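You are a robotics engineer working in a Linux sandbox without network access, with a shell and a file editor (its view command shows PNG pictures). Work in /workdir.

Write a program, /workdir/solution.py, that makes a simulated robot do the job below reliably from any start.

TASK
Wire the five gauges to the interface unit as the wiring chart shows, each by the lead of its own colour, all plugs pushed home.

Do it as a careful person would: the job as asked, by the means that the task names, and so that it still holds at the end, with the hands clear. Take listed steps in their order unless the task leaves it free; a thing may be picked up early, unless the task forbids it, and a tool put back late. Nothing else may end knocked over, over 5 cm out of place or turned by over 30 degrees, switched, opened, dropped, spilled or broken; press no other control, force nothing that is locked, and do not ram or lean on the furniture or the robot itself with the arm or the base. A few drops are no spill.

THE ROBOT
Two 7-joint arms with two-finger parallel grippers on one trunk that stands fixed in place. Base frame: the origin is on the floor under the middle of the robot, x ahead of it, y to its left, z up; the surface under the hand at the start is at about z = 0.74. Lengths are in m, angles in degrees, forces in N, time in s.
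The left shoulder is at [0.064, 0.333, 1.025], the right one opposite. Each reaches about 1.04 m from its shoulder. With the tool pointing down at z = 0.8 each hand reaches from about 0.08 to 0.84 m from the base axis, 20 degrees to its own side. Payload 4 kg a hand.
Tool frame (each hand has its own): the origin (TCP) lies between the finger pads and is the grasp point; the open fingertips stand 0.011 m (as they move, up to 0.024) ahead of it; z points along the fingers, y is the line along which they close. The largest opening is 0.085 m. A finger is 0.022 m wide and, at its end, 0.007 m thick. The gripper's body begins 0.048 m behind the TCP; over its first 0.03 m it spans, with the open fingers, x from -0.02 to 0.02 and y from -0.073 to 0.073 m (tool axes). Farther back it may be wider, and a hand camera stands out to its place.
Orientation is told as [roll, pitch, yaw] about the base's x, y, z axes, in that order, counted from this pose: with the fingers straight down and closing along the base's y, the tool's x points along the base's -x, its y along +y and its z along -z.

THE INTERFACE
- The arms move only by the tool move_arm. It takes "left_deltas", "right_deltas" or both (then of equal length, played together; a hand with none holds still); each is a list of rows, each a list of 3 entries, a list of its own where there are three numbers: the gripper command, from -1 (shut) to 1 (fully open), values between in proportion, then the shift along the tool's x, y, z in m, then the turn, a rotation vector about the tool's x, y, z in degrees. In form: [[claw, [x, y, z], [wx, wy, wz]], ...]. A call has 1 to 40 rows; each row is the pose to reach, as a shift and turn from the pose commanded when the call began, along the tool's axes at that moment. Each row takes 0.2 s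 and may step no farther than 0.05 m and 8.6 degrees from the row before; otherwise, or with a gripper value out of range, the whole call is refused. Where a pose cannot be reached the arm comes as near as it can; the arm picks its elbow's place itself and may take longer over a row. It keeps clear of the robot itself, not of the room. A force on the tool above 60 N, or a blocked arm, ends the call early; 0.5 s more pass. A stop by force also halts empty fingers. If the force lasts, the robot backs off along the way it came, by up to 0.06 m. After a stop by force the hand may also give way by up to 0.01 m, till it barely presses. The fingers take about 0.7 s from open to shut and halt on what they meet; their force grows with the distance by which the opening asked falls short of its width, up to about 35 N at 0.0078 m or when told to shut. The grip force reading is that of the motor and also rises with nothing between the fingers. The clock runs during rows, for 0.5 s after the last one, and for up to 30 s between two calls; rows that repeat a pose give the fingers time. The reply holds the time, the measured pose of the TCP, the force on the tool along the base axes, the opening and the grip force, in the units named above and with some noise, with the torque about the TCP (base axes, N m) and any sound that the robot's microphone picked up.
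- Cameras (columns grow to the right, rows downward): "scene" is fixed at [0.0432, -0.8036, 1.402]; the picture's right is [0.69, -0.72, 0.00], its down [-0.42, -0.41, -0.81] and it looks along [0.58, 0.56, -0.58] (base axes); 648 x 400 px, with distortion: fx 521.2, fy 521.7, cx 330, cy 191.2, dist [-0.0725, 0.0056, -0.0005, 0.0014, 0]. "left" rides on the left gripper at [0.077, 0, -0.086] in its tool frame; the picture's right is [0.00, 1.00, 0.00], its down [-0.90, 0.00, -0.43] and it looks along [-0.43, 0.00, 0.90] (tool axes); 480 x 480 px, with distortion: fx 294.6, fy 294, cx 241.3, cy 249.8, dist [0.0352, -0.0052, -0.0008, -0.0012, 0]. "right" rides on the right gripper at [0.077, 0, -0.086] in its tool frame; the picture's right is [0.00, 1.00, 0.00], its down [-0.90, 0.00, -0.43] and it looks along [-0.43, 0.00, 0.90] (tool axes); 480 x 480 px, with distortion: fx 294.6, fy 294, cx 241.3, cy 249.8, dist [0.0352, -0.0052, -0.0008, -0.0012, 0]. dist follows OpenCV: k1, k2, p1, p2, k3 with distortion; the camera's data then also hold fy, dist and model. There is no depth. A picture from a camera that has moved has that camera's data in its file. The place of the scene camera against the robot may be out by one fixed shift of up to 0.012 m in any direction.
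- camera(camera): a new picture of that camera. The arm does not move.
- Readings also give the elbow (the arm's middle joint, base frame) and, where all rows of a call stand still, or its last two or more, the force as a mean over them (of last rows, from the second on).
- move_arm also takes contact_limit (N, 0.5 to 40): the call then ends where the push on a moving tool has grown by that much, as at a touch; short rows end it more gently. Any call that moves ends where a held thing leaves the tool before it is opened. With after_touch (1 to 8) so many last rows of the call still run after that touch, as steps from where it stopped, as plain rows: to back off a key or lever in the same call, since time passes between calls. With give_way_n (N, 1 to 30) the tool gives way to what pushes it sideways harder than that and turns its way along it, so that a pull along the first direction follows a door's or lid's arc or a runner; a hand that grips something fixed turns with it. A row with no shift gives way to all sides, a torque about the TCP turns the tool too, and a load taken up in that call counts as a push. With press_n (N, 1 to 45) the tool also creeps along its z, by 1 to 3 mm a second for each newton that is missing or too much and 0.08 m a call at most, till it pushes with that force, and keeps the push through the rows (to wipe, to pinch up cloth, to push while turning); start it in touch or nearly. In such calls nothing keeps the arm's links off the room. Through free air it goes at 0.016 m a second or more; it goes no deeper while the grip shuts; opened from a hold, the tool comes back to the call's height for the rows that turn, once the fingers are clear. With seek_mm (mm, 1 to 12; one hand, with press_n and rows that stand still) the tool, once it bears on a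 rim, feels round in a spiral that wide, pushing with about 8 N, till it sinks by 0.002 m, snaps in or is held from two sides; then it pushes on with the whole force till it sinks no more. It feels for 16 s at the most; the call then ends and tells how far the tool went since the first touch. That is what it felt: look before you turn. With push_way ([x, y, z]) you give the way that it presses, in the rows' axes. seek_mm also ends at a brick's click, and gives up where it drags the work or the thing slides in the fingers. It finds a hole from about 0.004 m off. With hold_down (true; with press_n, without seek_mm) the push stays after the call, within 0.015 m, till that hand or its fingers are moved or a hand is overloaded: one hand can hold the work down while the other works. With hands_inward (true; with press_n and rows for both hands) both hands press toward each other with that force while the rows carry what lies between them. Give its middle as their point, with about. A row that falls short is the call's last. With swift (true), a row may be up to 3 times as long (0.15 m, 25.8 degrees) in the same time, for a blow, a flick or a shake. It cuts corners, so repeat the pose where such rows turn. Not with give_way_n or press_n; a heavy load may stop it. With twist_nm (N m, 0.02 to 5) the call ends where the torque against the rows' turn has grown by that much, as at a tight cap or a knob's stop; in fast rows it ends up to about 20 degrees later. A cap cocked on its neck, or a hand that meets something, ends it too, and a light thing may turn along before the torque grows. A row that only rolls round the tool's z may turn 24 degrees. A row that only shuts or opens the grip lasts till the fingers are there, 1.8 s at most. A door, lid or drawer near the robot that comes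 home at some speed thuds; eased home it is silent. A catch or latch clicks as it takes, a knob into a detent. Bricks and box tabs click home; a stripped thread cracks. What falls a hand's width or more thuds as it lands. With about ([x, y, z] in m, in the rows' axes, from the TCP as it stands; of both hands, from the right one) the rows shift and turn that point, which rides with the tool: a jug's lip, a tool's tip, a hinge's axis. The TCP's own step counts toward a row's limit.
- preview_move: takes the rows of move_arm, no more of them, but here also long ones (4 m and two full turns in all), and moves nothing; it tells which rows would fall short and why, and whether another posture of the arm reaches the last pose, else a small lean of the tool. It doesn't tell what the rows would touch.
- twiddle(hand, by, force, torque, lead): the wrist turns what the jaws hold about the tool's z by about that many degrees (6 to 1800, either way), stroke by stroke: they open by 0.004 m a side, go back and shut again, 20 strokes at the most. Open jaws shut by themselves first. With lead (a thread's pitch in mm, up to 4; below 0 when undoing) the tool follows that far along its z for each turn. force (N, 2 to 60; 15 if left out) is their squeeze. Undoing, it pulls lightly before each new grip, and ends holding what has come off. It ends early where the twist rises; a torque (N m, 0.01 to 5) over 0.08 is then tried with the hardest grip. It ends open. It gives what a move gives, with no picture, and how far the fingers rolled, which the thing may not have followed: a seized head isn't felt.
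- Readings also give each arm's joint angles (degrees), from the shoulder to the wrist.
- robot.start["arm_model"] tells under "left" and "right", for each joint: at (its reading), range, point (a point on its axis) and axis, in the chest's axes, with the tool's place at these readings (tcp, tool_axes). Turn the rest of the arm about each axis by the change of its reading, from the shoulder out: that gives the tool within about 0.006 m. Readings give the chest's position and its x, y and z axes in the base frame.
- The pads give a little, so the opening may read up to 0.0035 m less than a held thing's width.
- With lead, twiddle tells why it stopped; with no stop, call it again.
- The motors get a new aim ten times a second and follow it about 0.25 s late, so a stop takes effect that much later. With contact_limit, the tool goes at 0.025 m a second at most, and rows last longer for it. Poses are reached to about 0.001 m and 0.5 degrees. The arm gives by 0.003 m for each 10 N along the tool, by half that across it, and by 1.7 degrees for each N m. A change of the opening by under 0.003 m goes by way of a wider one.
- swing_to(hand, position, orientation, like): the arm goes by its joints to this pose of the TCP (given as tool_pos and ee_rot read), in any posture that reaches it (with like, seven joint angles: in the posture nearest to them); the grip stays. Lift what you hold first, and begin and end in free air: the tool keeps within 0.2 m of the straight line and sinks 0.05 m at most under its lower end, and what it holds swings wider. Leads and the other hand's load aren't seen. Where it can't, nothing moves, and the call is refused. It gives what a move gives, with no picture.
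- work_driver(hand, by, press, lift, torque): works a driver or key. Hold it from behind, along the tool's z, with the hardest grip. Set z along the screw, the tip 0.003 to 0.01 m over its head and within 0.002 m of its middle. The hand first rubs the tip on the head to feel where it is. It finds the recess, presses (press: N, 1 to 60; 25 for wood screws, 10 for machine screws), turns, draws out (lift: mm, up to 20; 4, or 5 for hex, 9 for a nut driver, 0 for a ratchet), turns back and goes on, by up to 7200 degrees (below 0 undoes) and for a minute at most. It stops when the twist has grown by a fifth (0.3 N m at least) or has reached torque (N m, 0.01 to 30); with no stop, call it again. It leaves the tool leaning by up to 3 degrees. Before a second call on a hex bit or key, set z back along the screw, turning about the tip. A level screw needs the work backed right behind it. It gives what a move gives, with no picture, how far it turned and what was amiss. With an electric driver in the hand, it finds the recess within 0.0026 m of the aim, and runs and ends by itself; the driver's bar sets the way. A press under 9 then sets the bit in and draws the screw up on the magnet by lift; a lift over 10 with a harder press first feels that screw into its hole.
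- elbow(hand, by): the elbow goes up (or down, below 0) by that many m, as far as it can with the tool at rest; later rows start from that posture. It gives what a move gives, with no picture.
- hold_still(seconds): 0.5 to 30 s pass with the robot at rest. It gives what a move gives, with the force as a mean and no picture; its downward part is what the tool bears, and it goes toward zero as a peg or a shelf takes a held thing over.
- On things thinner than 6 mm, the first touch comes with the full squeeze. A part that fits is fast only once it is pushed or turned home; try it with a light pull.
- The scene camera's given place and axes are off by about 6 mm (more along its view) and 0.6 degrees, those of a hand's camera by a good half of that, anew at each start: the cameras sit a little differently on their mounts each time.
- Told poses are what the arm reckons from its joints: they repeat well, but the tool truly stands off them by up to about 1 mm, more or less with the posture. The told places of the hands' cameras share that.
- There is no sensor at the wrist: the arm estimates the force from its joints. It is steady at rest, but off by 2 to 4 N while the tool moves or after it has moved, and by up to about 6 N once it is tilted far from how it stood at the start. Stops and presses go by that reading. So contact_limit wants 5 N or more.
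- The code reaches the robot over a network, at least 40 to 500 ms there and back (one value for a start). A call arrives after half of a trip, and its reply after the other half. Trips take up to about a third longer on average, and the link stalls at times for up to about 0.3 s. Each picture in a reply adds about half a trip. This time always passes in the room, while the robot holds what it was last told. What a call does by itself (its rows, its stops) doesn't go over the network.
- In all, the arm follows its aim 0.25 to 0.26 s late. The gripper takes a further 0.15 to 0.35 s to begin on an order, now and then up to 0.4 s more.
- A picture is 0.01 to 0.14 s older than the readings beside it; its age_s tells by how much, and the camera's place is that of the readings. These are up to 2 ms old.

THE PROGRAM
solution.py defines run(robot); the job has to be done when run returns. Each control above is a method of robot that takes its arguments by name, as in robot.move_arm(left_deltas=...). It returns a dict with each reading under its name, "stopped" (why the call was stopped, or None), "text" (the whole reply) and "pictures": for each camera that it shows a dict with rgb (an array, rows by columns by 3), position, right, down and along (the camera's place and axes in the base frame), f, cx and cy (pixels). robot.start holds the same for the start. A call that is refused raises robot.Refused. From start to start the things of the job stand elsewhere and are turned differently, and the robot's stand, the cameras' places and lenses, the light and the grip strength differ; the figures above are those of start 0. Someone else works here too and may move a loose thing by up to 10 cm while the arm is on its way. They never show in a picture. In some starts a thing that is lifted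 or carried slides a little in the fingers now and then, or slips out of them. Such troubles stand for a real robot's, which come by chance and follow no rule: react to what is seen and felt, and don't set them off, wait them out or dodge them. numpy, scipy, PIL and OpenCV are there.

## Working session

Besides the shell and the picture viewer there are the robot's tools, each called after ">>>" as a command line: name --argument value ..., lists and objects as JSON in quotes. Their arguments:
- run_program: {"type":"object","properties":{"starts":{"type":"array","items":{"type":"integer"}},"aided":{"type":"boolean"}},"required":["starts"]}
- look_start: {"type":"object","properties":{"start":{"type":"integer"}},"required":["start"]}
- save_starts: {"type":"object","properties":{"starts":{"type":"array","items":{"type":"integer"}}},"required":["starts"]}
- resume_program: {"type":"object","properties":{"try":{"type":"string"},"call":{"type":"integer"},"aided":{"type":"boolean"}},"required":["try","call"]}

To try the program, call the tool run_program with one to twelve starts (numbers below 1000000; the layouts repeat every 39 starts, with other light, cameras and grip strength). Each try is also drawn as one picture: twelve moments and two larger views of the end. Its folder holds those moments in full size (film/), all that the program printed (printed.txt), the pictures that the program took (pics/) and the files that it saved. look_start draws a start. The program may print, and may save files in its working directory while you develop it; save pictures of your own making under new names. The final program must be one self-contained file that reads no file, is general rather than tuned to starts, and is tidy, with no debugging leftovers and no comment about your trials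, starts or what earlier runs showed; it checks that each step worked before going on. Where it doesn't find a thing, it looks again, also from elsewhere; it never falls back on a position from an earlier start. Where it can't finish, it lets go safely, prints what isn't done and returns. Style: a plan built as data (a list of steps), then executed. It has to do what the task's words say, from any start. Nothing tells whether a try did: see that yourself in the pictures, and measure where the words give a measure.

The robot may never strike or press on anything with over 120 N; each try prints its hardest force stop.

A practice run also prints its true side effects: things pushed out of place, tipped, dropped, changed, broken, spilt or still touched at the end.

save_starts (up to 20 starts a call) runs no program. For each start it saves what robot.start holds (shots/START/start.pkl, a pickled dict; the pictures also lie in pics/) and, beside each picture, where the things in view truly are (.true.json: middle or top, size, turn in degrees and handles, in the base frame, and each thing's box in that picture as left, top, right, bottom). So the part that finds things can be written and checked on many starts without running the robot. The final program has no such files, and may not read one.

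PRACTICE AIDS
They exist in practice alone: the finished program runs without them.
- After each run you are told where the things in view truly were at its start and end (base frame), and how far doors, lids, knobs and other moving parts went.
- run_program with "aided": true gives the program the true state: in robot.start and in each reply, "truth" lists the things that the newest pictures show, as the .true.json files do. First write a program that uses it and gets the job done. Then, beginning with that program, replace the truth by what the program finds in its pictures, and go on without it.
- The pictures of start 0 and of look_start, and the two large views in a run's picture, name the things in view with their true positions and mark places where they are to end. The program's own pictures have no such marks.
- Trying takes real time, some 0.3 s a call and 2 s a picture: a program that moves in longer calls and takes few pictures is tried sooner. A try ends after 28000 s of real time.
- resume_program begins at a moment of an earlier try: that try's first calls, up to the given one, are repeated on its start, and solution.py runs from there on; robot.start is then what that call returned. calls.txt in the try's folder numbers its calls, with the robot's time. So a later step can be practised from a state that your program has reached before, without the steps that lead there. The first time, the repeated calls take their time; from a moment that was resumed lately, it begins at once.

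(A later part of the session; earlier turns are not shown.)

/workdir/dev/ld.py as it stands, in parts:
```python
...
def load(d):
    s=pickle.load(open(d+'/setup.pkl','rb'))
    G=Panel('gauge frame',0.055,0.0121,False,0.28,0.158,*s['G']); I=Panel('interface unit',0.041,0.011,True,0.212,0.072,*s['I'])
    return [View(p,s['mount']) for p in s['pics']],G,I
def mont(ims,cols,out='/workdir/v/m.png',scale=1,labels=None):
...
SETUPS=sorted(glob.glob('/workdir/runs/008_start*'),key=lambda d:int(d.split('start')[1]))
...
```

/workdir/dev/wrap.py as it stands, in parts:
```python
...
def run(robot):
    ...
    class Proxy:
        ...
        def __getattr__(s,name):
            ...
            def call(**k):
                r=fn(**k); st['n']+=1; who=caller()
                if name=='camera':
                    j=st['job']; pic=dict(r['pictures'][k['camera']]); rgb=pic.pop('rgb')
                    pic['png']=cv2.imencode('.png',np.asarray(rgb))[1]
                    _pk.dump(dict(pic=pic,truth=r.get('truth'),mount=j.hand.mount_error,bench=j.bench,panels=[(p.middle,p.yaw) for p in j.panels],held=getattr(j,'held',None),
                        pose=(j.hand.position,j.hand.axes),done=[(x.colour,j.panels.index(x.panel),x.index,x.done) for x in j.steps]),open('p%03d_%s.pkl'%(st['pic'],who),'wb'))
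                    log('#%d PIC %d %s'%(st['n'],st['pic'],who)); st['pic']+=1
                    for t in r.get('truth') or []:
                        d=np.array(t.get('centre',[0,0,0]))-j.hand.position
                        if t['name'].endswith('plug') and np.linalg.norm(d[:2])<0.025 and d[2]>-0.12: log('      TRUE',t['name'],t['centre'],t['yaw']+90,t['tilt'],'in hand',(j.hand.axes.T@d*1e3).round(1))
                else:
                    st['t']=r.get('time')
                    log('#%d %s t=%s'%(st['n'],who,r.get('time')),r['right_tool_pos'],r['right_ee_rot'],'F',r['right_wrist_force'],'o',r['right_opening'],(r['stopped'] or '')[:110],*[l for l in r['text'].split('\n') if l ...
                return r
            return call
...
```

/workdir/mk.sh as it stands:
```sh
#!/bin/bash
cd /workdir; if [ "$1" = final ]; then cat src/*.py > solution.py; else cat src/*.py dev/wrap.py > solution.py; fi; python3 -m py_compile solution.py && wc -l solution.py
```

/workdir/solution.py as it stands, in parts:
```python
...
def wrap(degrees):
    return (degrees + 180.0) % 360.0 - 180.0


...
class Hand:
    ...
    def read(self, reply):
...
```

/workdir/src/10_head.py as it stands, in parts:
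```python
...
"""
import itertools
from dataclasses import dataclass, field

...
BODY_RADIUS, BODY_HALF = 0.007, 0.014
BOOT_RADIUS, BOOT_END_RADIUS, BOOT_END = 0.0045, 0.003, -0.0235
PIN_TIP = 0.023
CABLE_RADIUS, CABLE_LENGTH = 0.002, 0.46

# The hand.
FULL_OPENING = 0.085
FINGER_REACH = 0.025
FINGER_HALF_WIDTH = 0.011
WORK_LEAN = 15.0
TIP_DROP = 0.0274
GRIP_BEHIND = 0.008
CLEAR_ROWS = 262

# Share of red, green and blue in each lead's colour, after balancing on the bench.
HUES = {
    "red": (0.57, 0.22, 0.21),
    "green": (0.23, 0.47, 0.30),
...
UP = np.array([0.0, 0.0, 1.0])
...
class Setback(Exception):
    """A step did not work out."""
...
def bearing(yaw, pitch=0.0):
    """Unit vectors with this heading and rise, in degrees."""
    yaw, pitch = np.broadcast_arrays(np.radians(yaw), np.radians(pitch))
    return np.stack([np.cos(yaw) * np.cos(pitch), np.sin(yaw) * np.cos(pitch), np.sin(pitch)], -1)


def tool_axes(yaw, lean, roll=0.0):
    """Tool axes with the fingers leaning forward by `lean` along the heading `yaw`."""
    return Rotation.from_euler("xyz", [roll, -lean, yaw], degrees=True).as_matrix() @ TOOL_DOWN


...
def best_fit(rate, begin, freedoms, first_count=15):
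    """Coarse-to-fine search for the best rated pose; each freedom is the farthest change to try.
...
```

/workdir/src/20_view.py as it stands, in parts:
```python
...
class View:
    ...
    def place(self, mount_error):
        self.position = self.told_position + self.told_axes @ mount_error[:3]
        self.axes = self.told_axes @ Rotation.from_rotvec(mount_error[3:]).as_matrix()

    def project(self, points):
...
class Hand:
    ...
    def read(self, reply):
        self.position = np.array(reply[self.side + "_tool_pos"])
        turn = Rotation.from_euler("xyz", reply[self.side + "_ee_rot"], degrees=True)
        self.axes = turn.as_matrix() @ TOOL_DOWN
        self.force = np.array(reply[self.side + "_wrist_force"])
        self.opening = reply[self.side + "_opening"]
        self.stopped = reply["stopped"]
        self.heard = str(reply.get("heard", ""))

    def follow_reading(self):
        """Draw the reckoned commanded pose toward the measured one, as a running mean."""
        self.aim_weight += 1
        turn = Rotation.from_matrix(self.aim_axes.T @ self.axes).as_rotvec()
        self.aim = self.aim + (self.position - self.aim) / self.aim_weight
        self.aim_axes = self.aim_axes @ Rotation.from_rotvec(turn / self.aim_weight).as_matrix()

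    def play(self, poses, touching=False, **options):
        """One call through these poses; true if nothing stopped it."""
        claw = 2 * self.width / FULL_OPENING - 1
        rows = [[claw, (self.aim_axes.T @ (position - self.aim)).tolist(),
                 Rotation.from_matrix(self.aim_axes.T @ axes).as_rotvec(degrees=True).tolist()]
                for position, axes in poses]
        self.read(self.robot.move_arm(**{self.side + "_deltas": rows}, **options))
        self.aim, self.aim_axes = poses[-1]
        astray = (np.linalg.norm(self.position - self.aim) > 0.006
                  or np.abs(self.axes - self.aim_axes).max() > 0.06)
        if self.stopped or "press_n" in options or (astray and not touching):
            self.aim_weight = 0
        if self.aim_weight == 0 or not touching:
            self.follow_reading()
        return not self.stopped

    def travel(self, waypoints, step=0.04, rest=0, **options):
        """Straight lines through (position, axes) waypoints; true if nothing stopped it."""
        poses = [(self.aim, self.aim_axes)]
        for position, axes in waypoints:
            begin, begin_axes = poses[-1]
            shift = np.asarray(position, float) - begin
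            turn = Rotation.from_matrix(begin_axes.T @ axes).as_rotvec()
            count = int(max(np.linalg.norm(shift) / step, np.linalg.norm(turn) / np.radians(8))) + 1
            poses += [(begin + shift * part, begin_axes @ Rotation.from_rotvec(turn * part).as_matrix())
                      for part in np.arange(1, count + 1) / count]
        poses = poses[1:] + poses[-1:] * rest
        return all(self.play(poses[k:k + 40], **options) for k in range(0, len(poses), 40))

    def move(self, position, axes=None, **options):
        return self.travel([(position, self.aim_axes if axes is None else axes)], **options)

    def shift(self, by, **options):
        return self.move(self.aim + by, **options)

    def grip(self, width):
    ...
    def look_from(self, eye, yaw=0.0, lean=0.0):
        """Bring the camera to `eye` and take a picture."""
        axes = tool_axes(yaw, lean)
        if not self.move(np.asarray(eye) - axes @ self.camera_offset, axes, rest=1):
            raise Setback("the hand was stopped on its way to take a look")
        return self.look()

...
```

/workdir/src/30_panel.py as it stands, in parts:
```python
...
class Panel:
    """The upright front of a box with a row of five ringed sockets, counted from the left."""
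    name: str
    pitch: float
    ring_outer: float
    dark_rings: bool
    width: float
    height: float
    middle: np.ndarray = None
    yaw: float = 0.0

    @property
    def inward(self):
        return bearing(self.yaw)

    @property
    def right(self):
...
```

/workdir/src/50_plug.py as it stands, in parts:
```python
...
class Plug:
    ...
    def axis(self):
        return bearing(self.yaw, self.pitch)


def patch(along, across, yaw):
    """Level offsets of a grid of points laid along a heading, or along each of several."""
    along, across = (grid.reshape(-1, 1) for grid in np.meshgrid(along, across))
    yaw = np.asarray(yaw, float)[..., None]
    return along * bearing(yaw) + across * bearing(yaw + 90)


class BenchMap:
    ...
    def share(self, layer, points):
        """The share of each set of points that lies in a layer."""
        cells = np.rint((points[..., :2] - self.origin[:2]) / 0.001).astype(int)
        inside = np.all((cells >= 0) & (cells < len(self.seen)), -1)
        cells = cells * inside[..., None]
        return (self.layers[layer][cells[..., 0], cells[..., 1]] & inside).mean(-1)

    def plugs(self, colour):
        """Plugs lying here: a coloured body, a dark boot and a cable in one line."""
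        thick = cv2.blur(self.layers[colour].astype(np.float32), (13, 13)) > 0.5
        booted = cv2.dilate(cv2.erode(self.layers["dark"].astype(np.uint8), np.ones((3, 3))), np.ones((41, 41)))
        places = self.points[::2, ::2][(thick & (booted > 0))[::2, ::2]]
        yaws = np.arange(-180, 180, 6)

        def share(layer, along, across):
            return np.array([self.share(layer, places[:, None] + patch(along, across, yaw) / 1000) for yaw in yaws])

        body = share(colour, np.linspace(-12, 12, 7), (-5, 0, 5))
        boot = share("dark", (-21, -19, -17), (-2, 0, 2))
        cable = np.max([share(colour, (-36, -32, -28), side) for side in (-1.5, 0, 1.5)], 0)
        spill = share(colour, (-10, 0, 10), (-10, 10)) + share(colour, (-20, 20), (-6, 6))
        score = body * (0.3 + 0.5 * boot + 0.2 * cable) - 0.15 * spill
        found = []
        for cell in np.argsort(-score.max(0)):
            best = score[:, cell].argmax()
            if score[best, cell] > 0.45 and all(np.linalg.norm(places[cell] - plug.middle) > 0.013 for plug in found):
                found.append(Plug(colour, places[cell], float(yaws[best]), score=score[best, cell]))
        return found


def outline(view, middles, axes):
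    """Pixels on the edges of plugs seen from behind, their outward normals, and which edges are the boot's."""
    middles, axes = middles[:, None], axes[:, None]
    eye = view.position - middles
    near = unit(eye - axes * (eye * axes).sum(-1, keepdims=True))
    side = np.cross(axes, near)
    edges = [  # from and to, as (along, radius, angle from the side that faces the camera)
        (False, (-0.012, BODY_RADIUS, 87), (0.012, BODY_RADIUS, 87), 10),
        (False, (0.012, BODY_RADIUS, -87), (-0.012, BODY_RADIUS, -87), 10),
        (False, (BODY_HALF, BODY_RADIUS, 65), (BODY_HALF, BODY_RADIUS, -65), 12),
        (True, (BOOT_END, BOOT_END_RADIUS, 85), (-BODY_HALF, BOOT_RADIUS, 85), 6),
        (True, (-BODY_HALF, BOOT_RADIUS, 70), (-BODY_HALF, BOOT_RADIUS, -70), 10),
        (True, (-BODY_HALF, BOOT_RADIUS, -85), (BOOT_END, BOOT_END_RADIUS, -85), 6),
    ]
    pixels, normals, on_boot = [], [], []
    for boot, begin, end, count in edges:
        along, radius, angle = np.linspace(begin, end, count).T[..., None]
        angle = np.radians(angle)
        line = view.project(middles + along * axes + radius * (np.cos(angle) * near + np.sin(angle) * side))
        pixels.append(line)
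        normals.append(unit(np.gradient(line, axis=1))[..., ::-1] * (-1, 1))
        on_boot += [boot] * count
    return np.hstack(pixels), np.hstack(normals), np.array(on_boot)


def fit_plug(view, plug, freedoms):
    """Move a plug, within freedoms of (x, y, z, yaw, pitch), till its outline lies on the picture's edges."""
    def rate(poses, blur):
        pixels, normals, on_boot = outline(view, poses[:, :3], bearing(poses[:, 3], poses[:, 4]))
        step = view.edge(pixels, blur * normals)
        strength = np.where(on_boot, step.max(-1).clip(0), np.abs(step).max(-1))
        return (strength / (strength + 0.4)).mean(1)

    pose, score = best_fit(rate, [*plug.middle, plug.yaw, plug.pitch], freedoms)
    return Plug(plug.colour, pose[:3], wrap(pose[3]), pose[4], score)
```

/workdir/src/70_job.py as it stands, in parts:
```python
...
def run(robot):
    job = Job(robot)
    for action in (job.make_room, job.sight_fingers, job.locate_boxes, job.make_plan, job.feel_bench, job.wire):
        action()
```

>>> resume_program --try "009_start0" --call 126

```text
start 0: the program ran to its end; ended at 198 s after 3 calls; force stops 0; side effects: none; picture: runs/010_start0/film.png
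truly, at the start (base frame, m): yellow lead middle [0.468, -0.072, 0.743]; yellow plug middle [0.61, -0.059, 0.747], turned -96.0 degrees; yellow plug middle [0.602, -0.107, 0.747], turned -96.0 degrees; red lead middle [0.485, -0.115, 0.743]; red plug middle [0.615, -0.164, 0.747], turned -121.0 degrees; red plug middle [0.593, -0.209, 0.747], turned -120.0 degrees; white lead middle [0.482, -0.243, 0.743]; white plug middle [0.622, -0.259, 0.747], turned -107.0 degrees; white plug middle [0.607, -0.309, 0.747], turned -107.0 degrees; green lead middle [0.528, -0.339, 0.743]; green plug middle [0.668, -0.358, 0.747], turned -108.0 degrees; green plug middle [0.651, -0.408, 0.747], turned -108.0 degrees; blue lead middle [0.523, -0.541, 0.743]; blue plug middle [0.658, -0.503, 0.747], turned -85.0 degrees; blue plug middle [0.663, -0.555, 0.747], turned -85.0 degrees
truly, at the end (base frame, m): yellow lead middle [0.468, -0.072, 0.743]; yellow plug middle [0.61, -0.059, 0.747], turned -96.0 degrees; yellow plug middle [0.602, -0.107, 0.747], turned -96.0 degrees; red lead middle [0.485, -0.115, 0.743]; red plug middle [0.615, -0.164, 0.747], turned -121.0 degrees; red plug middle [0.592, -0.209, 0.747], turned -120.0 degrees; white lead middle [0.566, -0.361, 0.754]; white plug middle [0.7, -0.281, 0.774], turned -92.0 degrees; white plug middle [0.7, -0.448, 0.774], turned -90.0 degrees; green lead middle [0.592, -0.16, 0.753]; green plug middle [0.7, -0.117, 0.774], turned -90.0 degrees; green plug middle [0.699, -0.231, 0.747], turned -143.0 degrees; blue lead middle [0.523, -0.541, 0.743]; blue plug middle [0.658, -0.503, 0.747], turned -85.0 degrees; blue plug middle [0.663, -0.555, 0.747], turned -85.0 degrees; gauge frame middle [0.756, -0.172, 0.819],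 turned -90.0 degrees
time: 196.0
left_tool_pos: [0.3296, 0.3, 1.0999]
left_ee_rot: [0.0, -0.1, 20.0]
left_wrist_force: [-1.8, -0.7, -0.6]
left_mean force: [-2.01, -0.61, -0.79]
left_ft_torque: [0.15, -0.23, 0.04]
left_opening: 0.0852
left_gripper_force: 0.0
left_joint angles: [26.2, -6.5, 17.5, 102.4, 2.0, 83.7, 151.0]
left_elbow: [0.021, 0.3551, 1.4431]
right_tool_pos: [0.6075, -0.1814, 0.944]
right_ee_rot: [-0.1, -14.1, -27.7]
right_wrist_force: [-0.1, 1.8, 0.5]
right_mean force: [-0.01, 1.83, 0.55]
right_ft_torque: [-0.3, 0.05, -0.03]
right_opening: 0.0244
right_gripper_force: 0.0
right_joint angles: [50.5, 87.2, 131.5, 83.2, -93.6, 117.5, -175.6]
right_elbow: [0.3402, -0.0161, 1.041]
chest position: [0.0, 0.0, 1.0247]
chest axes: [[1.0, 0.0, 0.0], [0.0, 1.0, 0.0], [0.0, 0.0, 1.0]]
every row is in reach
['time: 197.6', 'right_tool_pos: [0.6073, -0.1814, 0.9022]', 'right_ee_rot: [0.0, -13.9, -27.8]', 'right_wrist_force: [0.1, 2.0, 0.5]', 'right_ft_torque: [-0.28, 0.02, -0.17]', 'right_opening: 0.0256', 'right_gripper_force: 0.0', 'right_joint angles: [54.0, 87.7, 123.0, 86.9, -90.8, 109.2, -174.7]', 'right_elbow: [0.3198, 0.001, 1.0371]', "right joints allow a turn about the tool's z of: [0.0, -350.0]"] dict_keys(['stopped', 'text', 'time', 'left_tool_pos', 'left_ee_rot', 'left_wrist_force', 'left_ft_torque', 'left_opening', 'left_gripper_force', 'left_joint angles', 'left_elbow', 'right_tool_pos', 'right_ee_rot', 'right_wrist_force', 'right_ft_torque', 'right_opening', 'right_gripper_force', 'right_joint angles', 'right_elbow', "right joints allow a turn about the tool's z of", 'chest position', 'chest axes', 'pictures'])
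```

View /workdir/v/m.png

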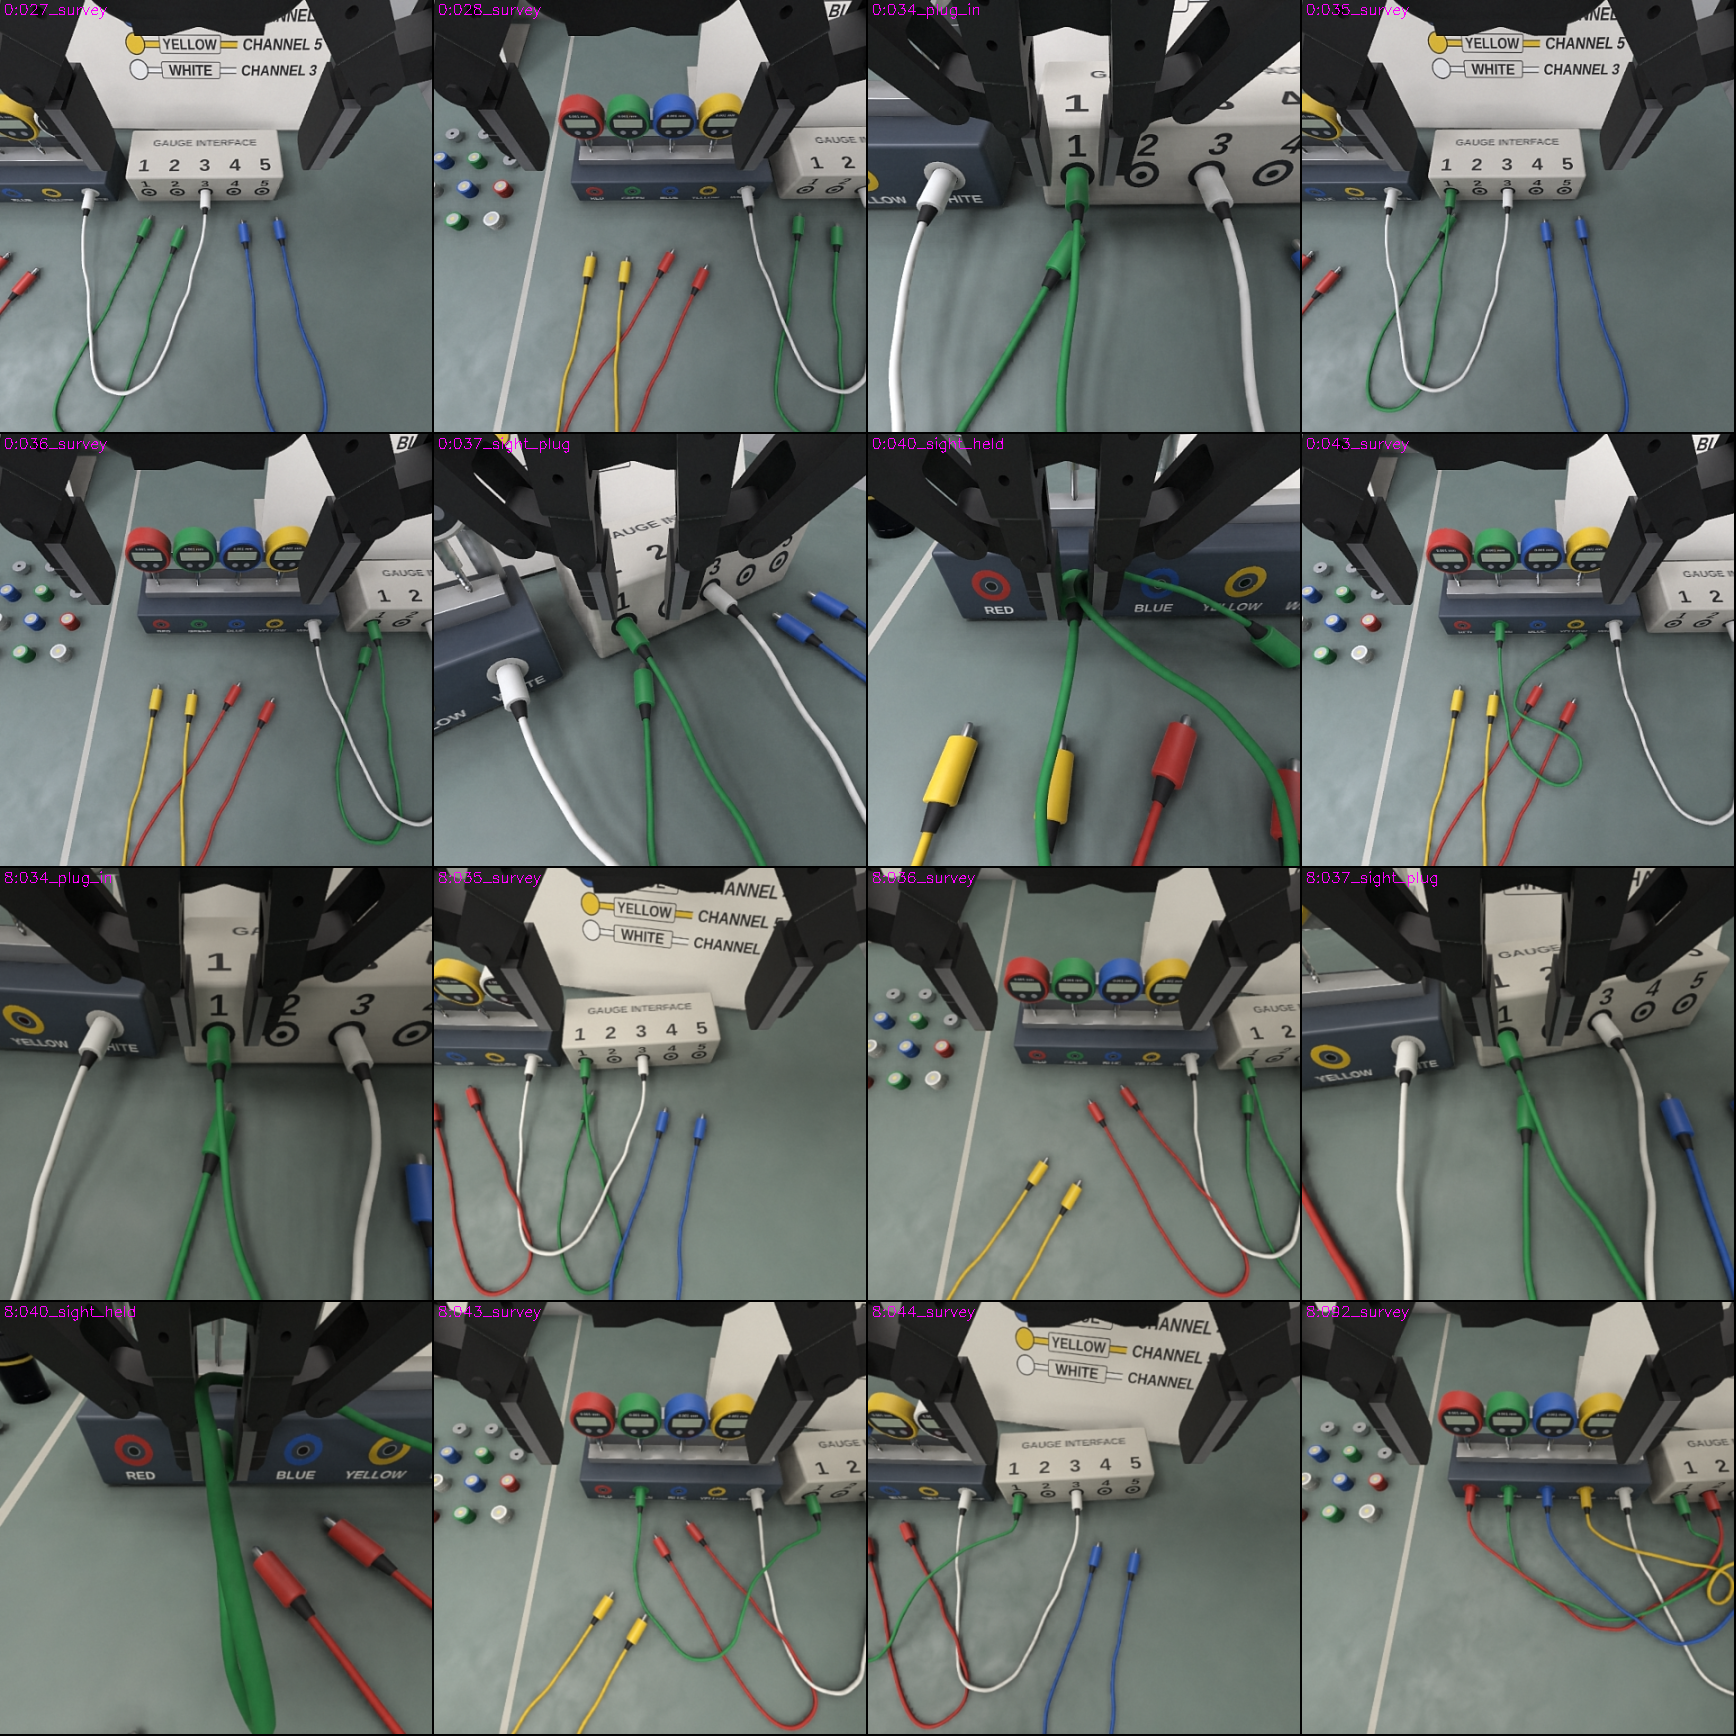

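```bash
cd /workdir && python3 - <<'EOF'
s=open('dev/wrap.py').read()
s=s.replace("""*[l for l in r['text'].split('\\n') if l.startswith('heard')],r.get('heard') or '')""","""r.get('heard') or '','J',*np.rint(r['right_joint angles']).astype(int))""")
open('dev/wrap.py','w').write(s)
EOF
./mk.sh; sed -i 's/job.feel_bench, job.wire)/job.survey)/' solution.py
```

```text
835 solution.py
```

>>> run_program --starts '[0]' --aided true

```text
start 0: the program ran to its end; ended at 52 s after 25 calls; force stops 0; side effects: none; picture: runs/011_start0/film.png
truly, at the start (base frame, m): yellow lead middle [0.468, -0.072, 0.743]; yellow plug middle [0.61, -0.059, 0.747], turned -96.0 degrees; yellow plug middle [0.602, -0.107, 0.747], turned -96.0 degrees; red lead middle [0.485, -0.115, 0.743]; red plug middle [0.615, -0.164, 0.747], turned -121.0 degrees; red plug middle [0.593, -0.209, 0.747], turned -120.0 degrees; white lead middle [0.482, -0.243, 0.743]; white plug middle [0.622, -0.259, 0.747], turned -107.0 degrees; white plug middle [0.607, -0.309, 0.747], turned -107.0 degrees; green lead middle [0.528, -0.339, 0.743]; green plug middle [0.668, -0.358, 0.747], turned -108.0 degrees; green plug middle [0.651, -0.408, 0.747], turned -108.0 degrees; blue lead middle [0.523, -0.541, 0.743]; blue plug middle [0.658, -0.503, 0.747], turned -85.0 degrees; blue plug middle [0.663, -0.555, 0.747], turned -85.0 degrees
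truly, at the end (base frame, m): yellow lead middle [0.468, -0.072, 0.743]; yellow plug middle [0.61, -0.059, 0.747], turned -96.0 degrees; yellow plug middle [0.602, -0.107, 0.747], turned -96.0 degrees; red lead middle [0.485, -0.115, 0.743]; red plug middle [0.615, -0.164, 0.747], turned -121.0 degrees; red plug middle [0.593, -0.209, 0.747], turned -120.0 degrees; white lead middle [0.482, -0.243, 0.743]; white plug middle [0.622, -0.259, 0.747], turned -107.0 degrees; white plug middle [0.607, -0.309, 0.747], turned -107.0 degrees; green lead middle [0.528, -0.339, 0.743]; green plug middle [0.668, -0.358, 0.747], turned -108.0 degrees; green plug middle [0.651, -0.408, 0.747], turned -108.0 degrees; blue lead middle [0.523, -0.541, 0.743]; blue plug middle [0.658, -0.503, 0.747], turned -85.0 degrees; blue plug middle [0.663, -0.555, 0.747], turned -85.0 degrees; gauge frame middle [0.756, -0.172, 0.819], turned -90.0 degrees
t 51.5 pics 11 done 0
```

```bash
cd /workdir && grep " J " runs/011_start0/log.txt | sed 's/F \[.*J/J/'
```

```text
#1 make_room t=2.5 [0.3833, -0.5118, 1.1179] [-0.1, -0.2, 0.1] J 0 8 35 86 -4 87 -145
#2 make_room t=7.2 [0.5205, -0.3509, 1.02] [-0.3, -50.1, 0.3] J 69 36 112 137 -96 56 -83
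#3 make_room t=17.9 [0.5199, -0.3499, 1.0198] [-0.1, -50.0, 0.1] J -78 28 -95 134 -75 -32 -95
#4 sight_fingers t=19.6 [0.5199, -0.3498, 1.0198] [-0.2, -50.0, 0.2] J -78 28 -95 134 -75 -32 -95
#6 locate_boxes t=21.5 [0.4226, -0.3497, 1.0135] [0.0, -35.0, 0.0] J -91 34 -119 132 -115 -48 -63
#8 locate_boxes t=25.2 [0.6726, -0.1714, 0.9133] [0.2, -15.0, 0.7] J -12 56 -64 74 -119 -70 -52
#10 locate_boxes t=27.8 [0.6497, -0.1281, 0.8939] [0.2, -35.2, -35.4] J 10 52 -45 83 -104 -72 -114
#12 locate_boxes t=31.1 [0.6507, -0.2158, 0.9011] [0.1, -34.9, 34.3] J -39 60 -77 102 -100 -41 -31
#14 locate_boxes t=33.8 [0.6503, -0.4936, 0.8975] [0.3, -35.0, 34.4] J -66 74 -88 87 -117 -56 18
#16 locate_boxes t=37.3 [0.6488, -0.4041, 0.8977] [0.0, -35.0, -35.6] J -3 33 -9 103 -117 -30 -92
#18 locate_boxes t=39.9 [0.693, -0.4493, 0.8804] [0.1, -19.7, -0.4] J -40 54 -56 80 -125 -52 -25
#20 make_plan t=43.1 [0.6968, -0.4482, 1.0199] [-0.3, -54.8, 0.1] J -22 24 -7 108 -117 12 -51
#22 survey t=48.3 [0.6002, -0.457, 1.0246] [-0.3, 0.0, 0.0] J 17 48 73 63 -46 96 -138
#24 survey t=51.5 [0.6, -0.1365, 1.0239] [-0.1, 0.0, 0.1] J 47 51 76 58 -50 100 -171
```

```bash
cd /workdir && python3 -c "
exec(open('dev/ld.py').read())
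V,G,I=load(SETUPS[1]); ims=[]
for k in (9,0,4):
    v=V[k]; im=cv2.resize(v.rgb,None,fx=3,fy=3,interpolation=cv2.INTER_CUBIC).clip(0,255).astype(np.uint8)
    for back,top,c in ((0,0.062,(255,0,255)),(0.025,0.158,(0,255,255)),(0.025,0.105,(0,255,255))):
        pts=np.array([G.middle+back*G.inward+(top-0.034)*UP+s*G.right for s in np.linspace(-.14,.14,20)])
        cv2.polylines(im,[np.rint(v.project(pts)*3+1).astype(np.int32)],False,c,1)
    c=np.rint(v.project(G.middle+0.05*UP)*3).astype(int).clip(300,1140)
    ims.append(im[c[1]-250:c[1]+250,c[0]-300:c[0]+300][::-1,::-1])
mont(ims,3,scale=0.9)
"
```

```text
(no output)
```

View /workdir/v/m.png

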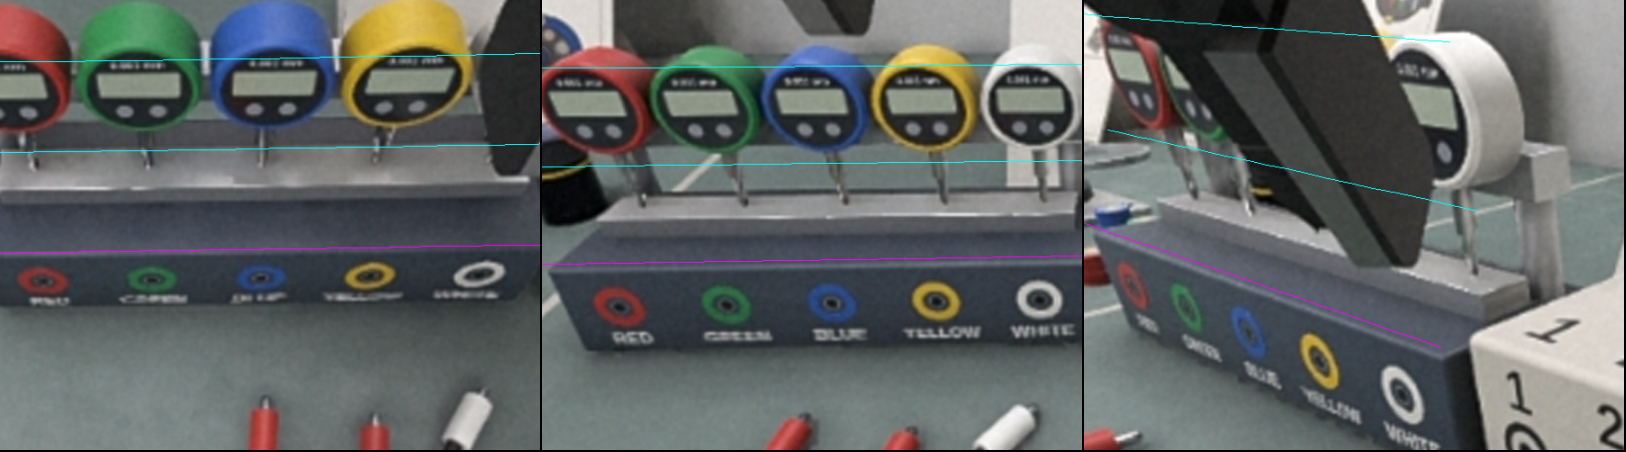

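```bash
cd /workdir && python3 - <<'EOF'
s=open('src/10_head.py').read()
s=s.replace("import itertools\nfrom dataclasses import dataclass, field","import functools\nimport itertools\nfrom dataclasses import dataclass")
s=s[:s.index("# The hand.")]+'''# The hand.
FULL_OPENING, PICK_OPENING = 0.085, 0.024
FINGER_HALF_WIDTH = 0.011
WORK_LEAN, LEAST_LEAN, MOST_LEAN = 15.0, 7.0, 32.0
MOST_YAW = 100.0
TIP_DROP = 0.0274      # of the fingertips under the TCP, at the working lean
GRIP_BEHIND = 0.008    # of the TCP behind the middle of a plug
GRIP_DEPTH = 0.0225    # of a held plug's middle ahead of the TCP, at most
CLEAR_ROWS = 262       # of the hand's pictures, in which no finger shows
SAFE_HEIGHT = 0.2      # of the TCP over the bench, clear of all things

'''+s[s.index("# Share of red"):]
open('src/10_head.py','w').write(s)

s=open('src/20_view.py').read()
s=s.replace('''        self.stopped = reply["stopped"]
''','''        self.joints = reply[self.side + "_joint angles"]
        self.stopped = reply["stopped"]
''')
s=s.replace('''        astray = (np.linalg.norm(self.position - self.aim) > 0.006
                  or np.abs(self.axes - self.aim_axes).max() > 0.06)
        if self.stopped or "press_n" in options or (astray and not touching):
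            self.aim_weight = 0
        if self.aim_weight == 0 or not touching:
            self.follow_reading()
        return not self.stopped
''','''        near = np.linalg.norm(self.position - self.aim) < 0.006 and np.abs(self.axes - self.aim_axes).max() < 0.06
        arrived = not self.stopped and (near or touching)
        if not arrived:
            self.aim_weight = 0
        if not (arrived and touching):
            self.follow_reading()
        return arrived
''')
s=s.replace("One call through these poses; true if nothing stopped it.","One call through these poses; true if the hand got there.  When touching it may lag behind.")
s=s.replace("waypoints; true if nothing stopped it.","waypoints; true if the hand got there.")
s=s.replace('''        return self.travel([(position, self.aim_axes if axes is None else axes)], **options)

    def shift(self, by, **options):
        return self.move(self.aim + by, **options)
''','''        if not self.travel([(position, self.aim_axes if axes is None else axes)], **options):
            raise Setback(self.stopped or "the arm fell short")

    def feel(self, position):
        """Go slowly toward a position, as far as nothing resists; true if the hand got there."""
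        return self.travel([(position, self.aim_axes)], step=0.003, rest=1, touching=True, contact_limit=7)
''')
s=s.replace('''        if not self.move(np.asarray(eye) - axes @ self.camera_offset, axes, rest=1):
            raise Setback("the hand was stopped on its way to take a look")
''','''        self.move(np.asarray(eye) - axes @ self.camera_offset, axes, rest=1)
''')
open('src/20_view.py','w').write(s)

s=open('src/30_panel.py').read()
s=s.replace("    height: float\n","    tiers: tuple  # (setback, height) of each tier of the box\n")
open('src/30_panel.py','w').write(s)

s=open('src/50_plug.py').read()
s=s.replace('''        return bearing(self.yaw, self.pitch)
''','''        return bearing(self.yaw, self.pitch)

    @property
    def rest_height(self):
        """Of its middle over the bench, with its lower rim resting there."""
        return BODY_RADIUS * np.cos(np.radians(self.pitch)) + BODY_HALF * abs(self.axis[2])
''')
s=s.replace('''                found.append(Plug(colour, places[cell], float(yaws[best]), score=score[best, cell]))
        return found
''','''                found.append(Plug(colour, places[cell], float(yaws[best]), score=score[best, cell]))
        for plug in found:
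            cable = self.cable(plug)[:14]
            plug.score *= 0.4 + 0.6 * (self.share(colour, cable) + 0.05) / (self.share("seen", cable) + 0.1)
        return sorted((plug for plug in found if plug.score > 0.42), key=lambda plug: -plug.score)

    def cable(self, plug):
        """Points along a plug's own cable from the boot on, 4 mm apart."""
        points, yaw = [plug.middle + BOOT_END * plug.axis], plug.yaw + 180
        turns = np.arange(-24, 25, 4)
        for _ in range(30):
            ahead = points[-1] + patch(np.linspace(0.002, 0.014, 7), (-0.0015, 0, 0.0015), yaw + turns)
            yaw += turns[(self.share(plug.colour, ahead) - 0.004 * np.abs(turns)).argmax()]
            points.append(points[-1] + 0.004 * bearing(yaw))
        return np.array(points)

    def stroke(self, points, radius):
        """The cells within a radius of a line through points."""
        cells = np.rint((np.array(points) - self.origin)[:, 1::-1] / 0.001).astype(np.int32)
        return cv2.polylines(np.zeros(self.seen.shape, np.uint8), [cells], False, 1, round(2000 * radius)) > 0

    def mark_others(self, plug, cable):
        """Make the layer "others" of all leads but this plug and the beginning of its cable."""
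        body = self.stroke([plug.middle - 0.011 * plug.axis, plug.middle + 0.012 * plug.axis], BODY_RADIUS + 0.002)
        pin = self.stroke([plug.middle, plug.middle + PIN_TIP * plug.axis], 0.004)
        own = (body | self.stroke(cable, CABLE_RADIUS + 0.0015)) & self.layers[plug.colour] | pin & self.layers["white"]
        self.layers["others"] = ndimage.binary_opening(self.layers["lead"] & ~own, np.ones((2, 2)))
''')
s=s.replace('''        (True, (-BODY_HALF, BOOT_RADIUS, -85), (BOOT_END, BOOT_END_RADIUS, -85), 6),
''','''        (True, (-BODY_HALF, BOOT_RADIUS, -85), (BOOT_END, BOOT_END_RADIUS, -85), 6),
        (True, (BOOT_END, CABLE_RADIUS, -50), (BOOT_END, CABLE_RADIUS, 50), 4),
''')
s=s.replace('''        (True, (BOOT_END, BOOT_END_RADIUS, 85)''','''        (False, (-BODY_HALF, BODY_RADIUS, 135), (-BODY_HALF, BODY_RADIUS, 110), 3),
        (False, (-BODY_HALF, BODY_RADIUS, -110), (-BODY_HALF, BODY_RADIUS, -135), 3),
        (True, (BOOT_END, BOOT_END_RADIUS, 85)''')
s=s[:s.index('def fit_plug')]+'''def fit_plug(view, plug, along, across, yaw=0, pitch=0):
    """Shift a plug level and turn it, by at most these amounts, till its outline lies on the picture's edges."""
    def rate(poses, blur):
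        pixels, normals, on_boot = outline(view, poses[:, :3], bearing(poses[:, 3], poses[:, 4]))
        step = view.edge(pixels, blur * normals)
        strength = np.where(on_boot, step.max(-1).clip(0), np.abs(step).max(-1))
        return (strength / (strength + 0.4)).mean(1)

    freedoms = [(*along * bearing(plug.yaw), 0, 0), (*across * bearing(plug.yaw + 90), 0, 0),
                (0, 0, 0, yaw, 0), (0, 0, 0, 0, pitch)]
    pose, score = best_fit(rate, [*plug.middle, plug.yaw, plug.pitch], list(filter(any, freedoms)))
    return Plug(plug.colour, pose[:3], wrap(pose[3]), pose[4], score)


def slide_in_sight(view, point, normal, anchor):
    """Where the line of sight through a point meets the plane through `anchor`."""
    ray = point - view.position
    return point + ray * ((anchor - point) @ normal) / (ray @ normal)


'''
open('src/50_plug.py','w').write(s)
for f in ('dev/ld.py',):
    s=open(f).read().replace("0.28,0.158,","0.28,((0,0.062),(0.03,0.16)),").replace("0.212,0.072,","0.212,((0,0.072),),")
    open(f,'w').write(s)
EOF
cat > src/60_grasp.py <<'EOF'
# ---------------------------------------------------------------- where to grasp

@dataclass
class Block:
    """Something in the hand's way, as an upright box, and what it costs to touch it."""
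    middle: np.ndarray
    yaw: float
    half_length: float
    half_width: float
    top: float
    cost: float

    def depth(self, points):
        offset = points - self.middle
        return np.min([self.half_length - np.abs(offset @ bearing(self.yaw)),
                       self.half_width - np.abs(offset @ bearing(self.yaw + 90)), self.top - points[..., 2]], 0)


@dataclass
class Grasp:
    """The fingers come down at `entry` from the grasp and slide there, pushing hanging cables aside."""
    position: np.ndarray
    yaw: float
    width: float
    entry: np.ndarray
    for_plugging: bool
    cost: float


@functools.lru_cache(None)
def hand_hull(width):
    """Points on the outside of the gripper at this opening, in the tool's axes."""
    half = width / 2
    corners = [(0.011, half + 0.007, 0.025), (0.011, half + 0.014, 0.0), (0.014, half + 0.031, -0.027),
               (0.014, 0.067, -0.07), (0.03, 0.03, -0.09), (0.04, 0.0, -0.09), (0.02, 0.0, -0.048),
               (0.02, half + 0.01, -0.018), (0.011, half, -0.012), (0.011, half, 0.025)]
    edge = np.concatenate([np.linspace(*pair, 3, endpoint=False) for pair in zip(corners, np.roll(corners, -1, 0))])
    return np.concatenate([edge * (x, y, 1) for x in (-1, 0, 1) for y in (-1, 1)])


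def crowding(blocks, positions, axes, width):
    """The cost of having the hand at each of these positions."""
    points = positions[:, None] + hand_hull(width) @ axes.T
    cost = np.zeros(len(positions))
    for block in blocks:
        if block.depth(positions).max() > -0.08:
            cost += block.cost * np.clip(block.depth(points).max(1) / 0.002 + 1, 0, 3)
    return cost


def plan_grasp(area, plug, blocks, bench, by_cable=False):
    """The best way to take a plug.  Where none serves for plugging it in, one to move it to a better place."""
    cable = area.cable(plug)
    area.mark_others(plug, cable)
    holds = [(plug.middle, plug.yaw, True, 5.0 * by_cable)]
    for k in range(3, len(cable) - 2, 2):
        if area.share(plug.colour, cable[k - 2:k + 3]) > 0.7:
            way = cable[k - 2] - cable[k + 2]
            holds.append((cable[k], np.degrees(np.arctan2(way[1], way[0])), False, 2.5 + 0.04 * k))
    grasps = []
    for (point, heading, on_body, cost), skew, reverse in itertools.product(holds, (0, -15, 15, -30, 30), (0, 1)):
        yaw = wrap(heading + skew + 180 * reverse)
        if abs(yaw) > MOST_YAW:
            continue
        axes, width = tool_axes(yaw, WORK_LEAN), PICK_OPENING + 0.0004 * abs(skew) - 0.008 * (not on_body)
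        position = np.r_[point[:2], bench + TIP_DROP + 0.0003] - GRIP_BEHIND * on_body * bearing(yaw)
        along, across = np.zeros((2, 1))
        if on_body and not skew:
            along, across = (0.005 * grid.ravel() for grid in np.mgrid[-10:11, -8:9])
        level = along[:, None] * bearing(yaw) + across[:, None] * bearing(yaw + 90)
        entries = level + np.where(across, 0.015, np.where(along, 0.0045, 0.0))[:, None] * UP
        length, reach = np.arange(-0.016, 0.021, 0.002), width / 2 + 0.01
        beneath = patch(length, np.linspace(-reach, reach, 22), yaw)
        fingers = patch(length[4:], np.outer((-1, 1), width / 2 + np.arange(0, 0.008, 0.002)), yaw)
        here = 30 * area.share("others", position + beneath)
        detour = 0.15 + 0.25 * here + 0.15 * (across != 0) + 0.1 * (along > 0) + 8 * np.hypot(along, across)
        costs = (30 * area.share("others", position + level[:, None] + beneath)
                 + 6 * (across == 0) * area.share("lead", position + level[:, None] + fingers)
                 + detour * entries.any(1)
                 + np.max([crowding(blocks, position + way, axes, width)
                           for way in (entries, entries - level / 2, 0 * entries)], 0))
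        cost += costs.min() + 0.05 * abs(skew) + 2.0 * reverse * on_body
        grasps.append(Grasp(position, yaw, width, entries[costs.argmin()], on_body and not reverse, cost))
    return min(grasps, key=lambda grasp: grasp.cost)


def cable_course(first, second):
    """About where a lead comes to lie between its two plugs."""
    part = np.linspace(0, 1, 40)[:, None]
    begin, end = (plug.middle + BOOT_END * plug.axis for plug in (first, second))
    bulge = np.arange(0.02, 0.4, 0.01)[:, None, None]
    courses = (begin + (end - begin) * part ** 2 * (3 - 2 * part)
               - 3 * bulge * part * (1 - part) * (first.axis * (1 - part) + second.axis * part))
    return courses[np.abs(np.linalg.norm(np.diff(courses, axis=1), axis=-1).sum(1) - CABLE_LENGTH).argmin()]


def covering(course, plug):
    """How likely a cable on this course gets in the way of grasping a plug."""
    return float(np.exp(-(np.linalg.norm((course - plug.middle)[:, :2], axis=1).min() / 0.035) ** 2))


def best_order(moves):
    """Indices of (plug, the plug as it is to end, cost of its grasp) in the order that buries the fewest plugs."""
    covers = {}
    for k, (plug, goal, _) in enumerate(moves):
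        mate = next((m for m, move in enumerate(moves) if m != k and move[1].colour == plug.colour), None)
        covers[k] = mate, [], []
    return covers


EOF
```

```text
(no output)
```

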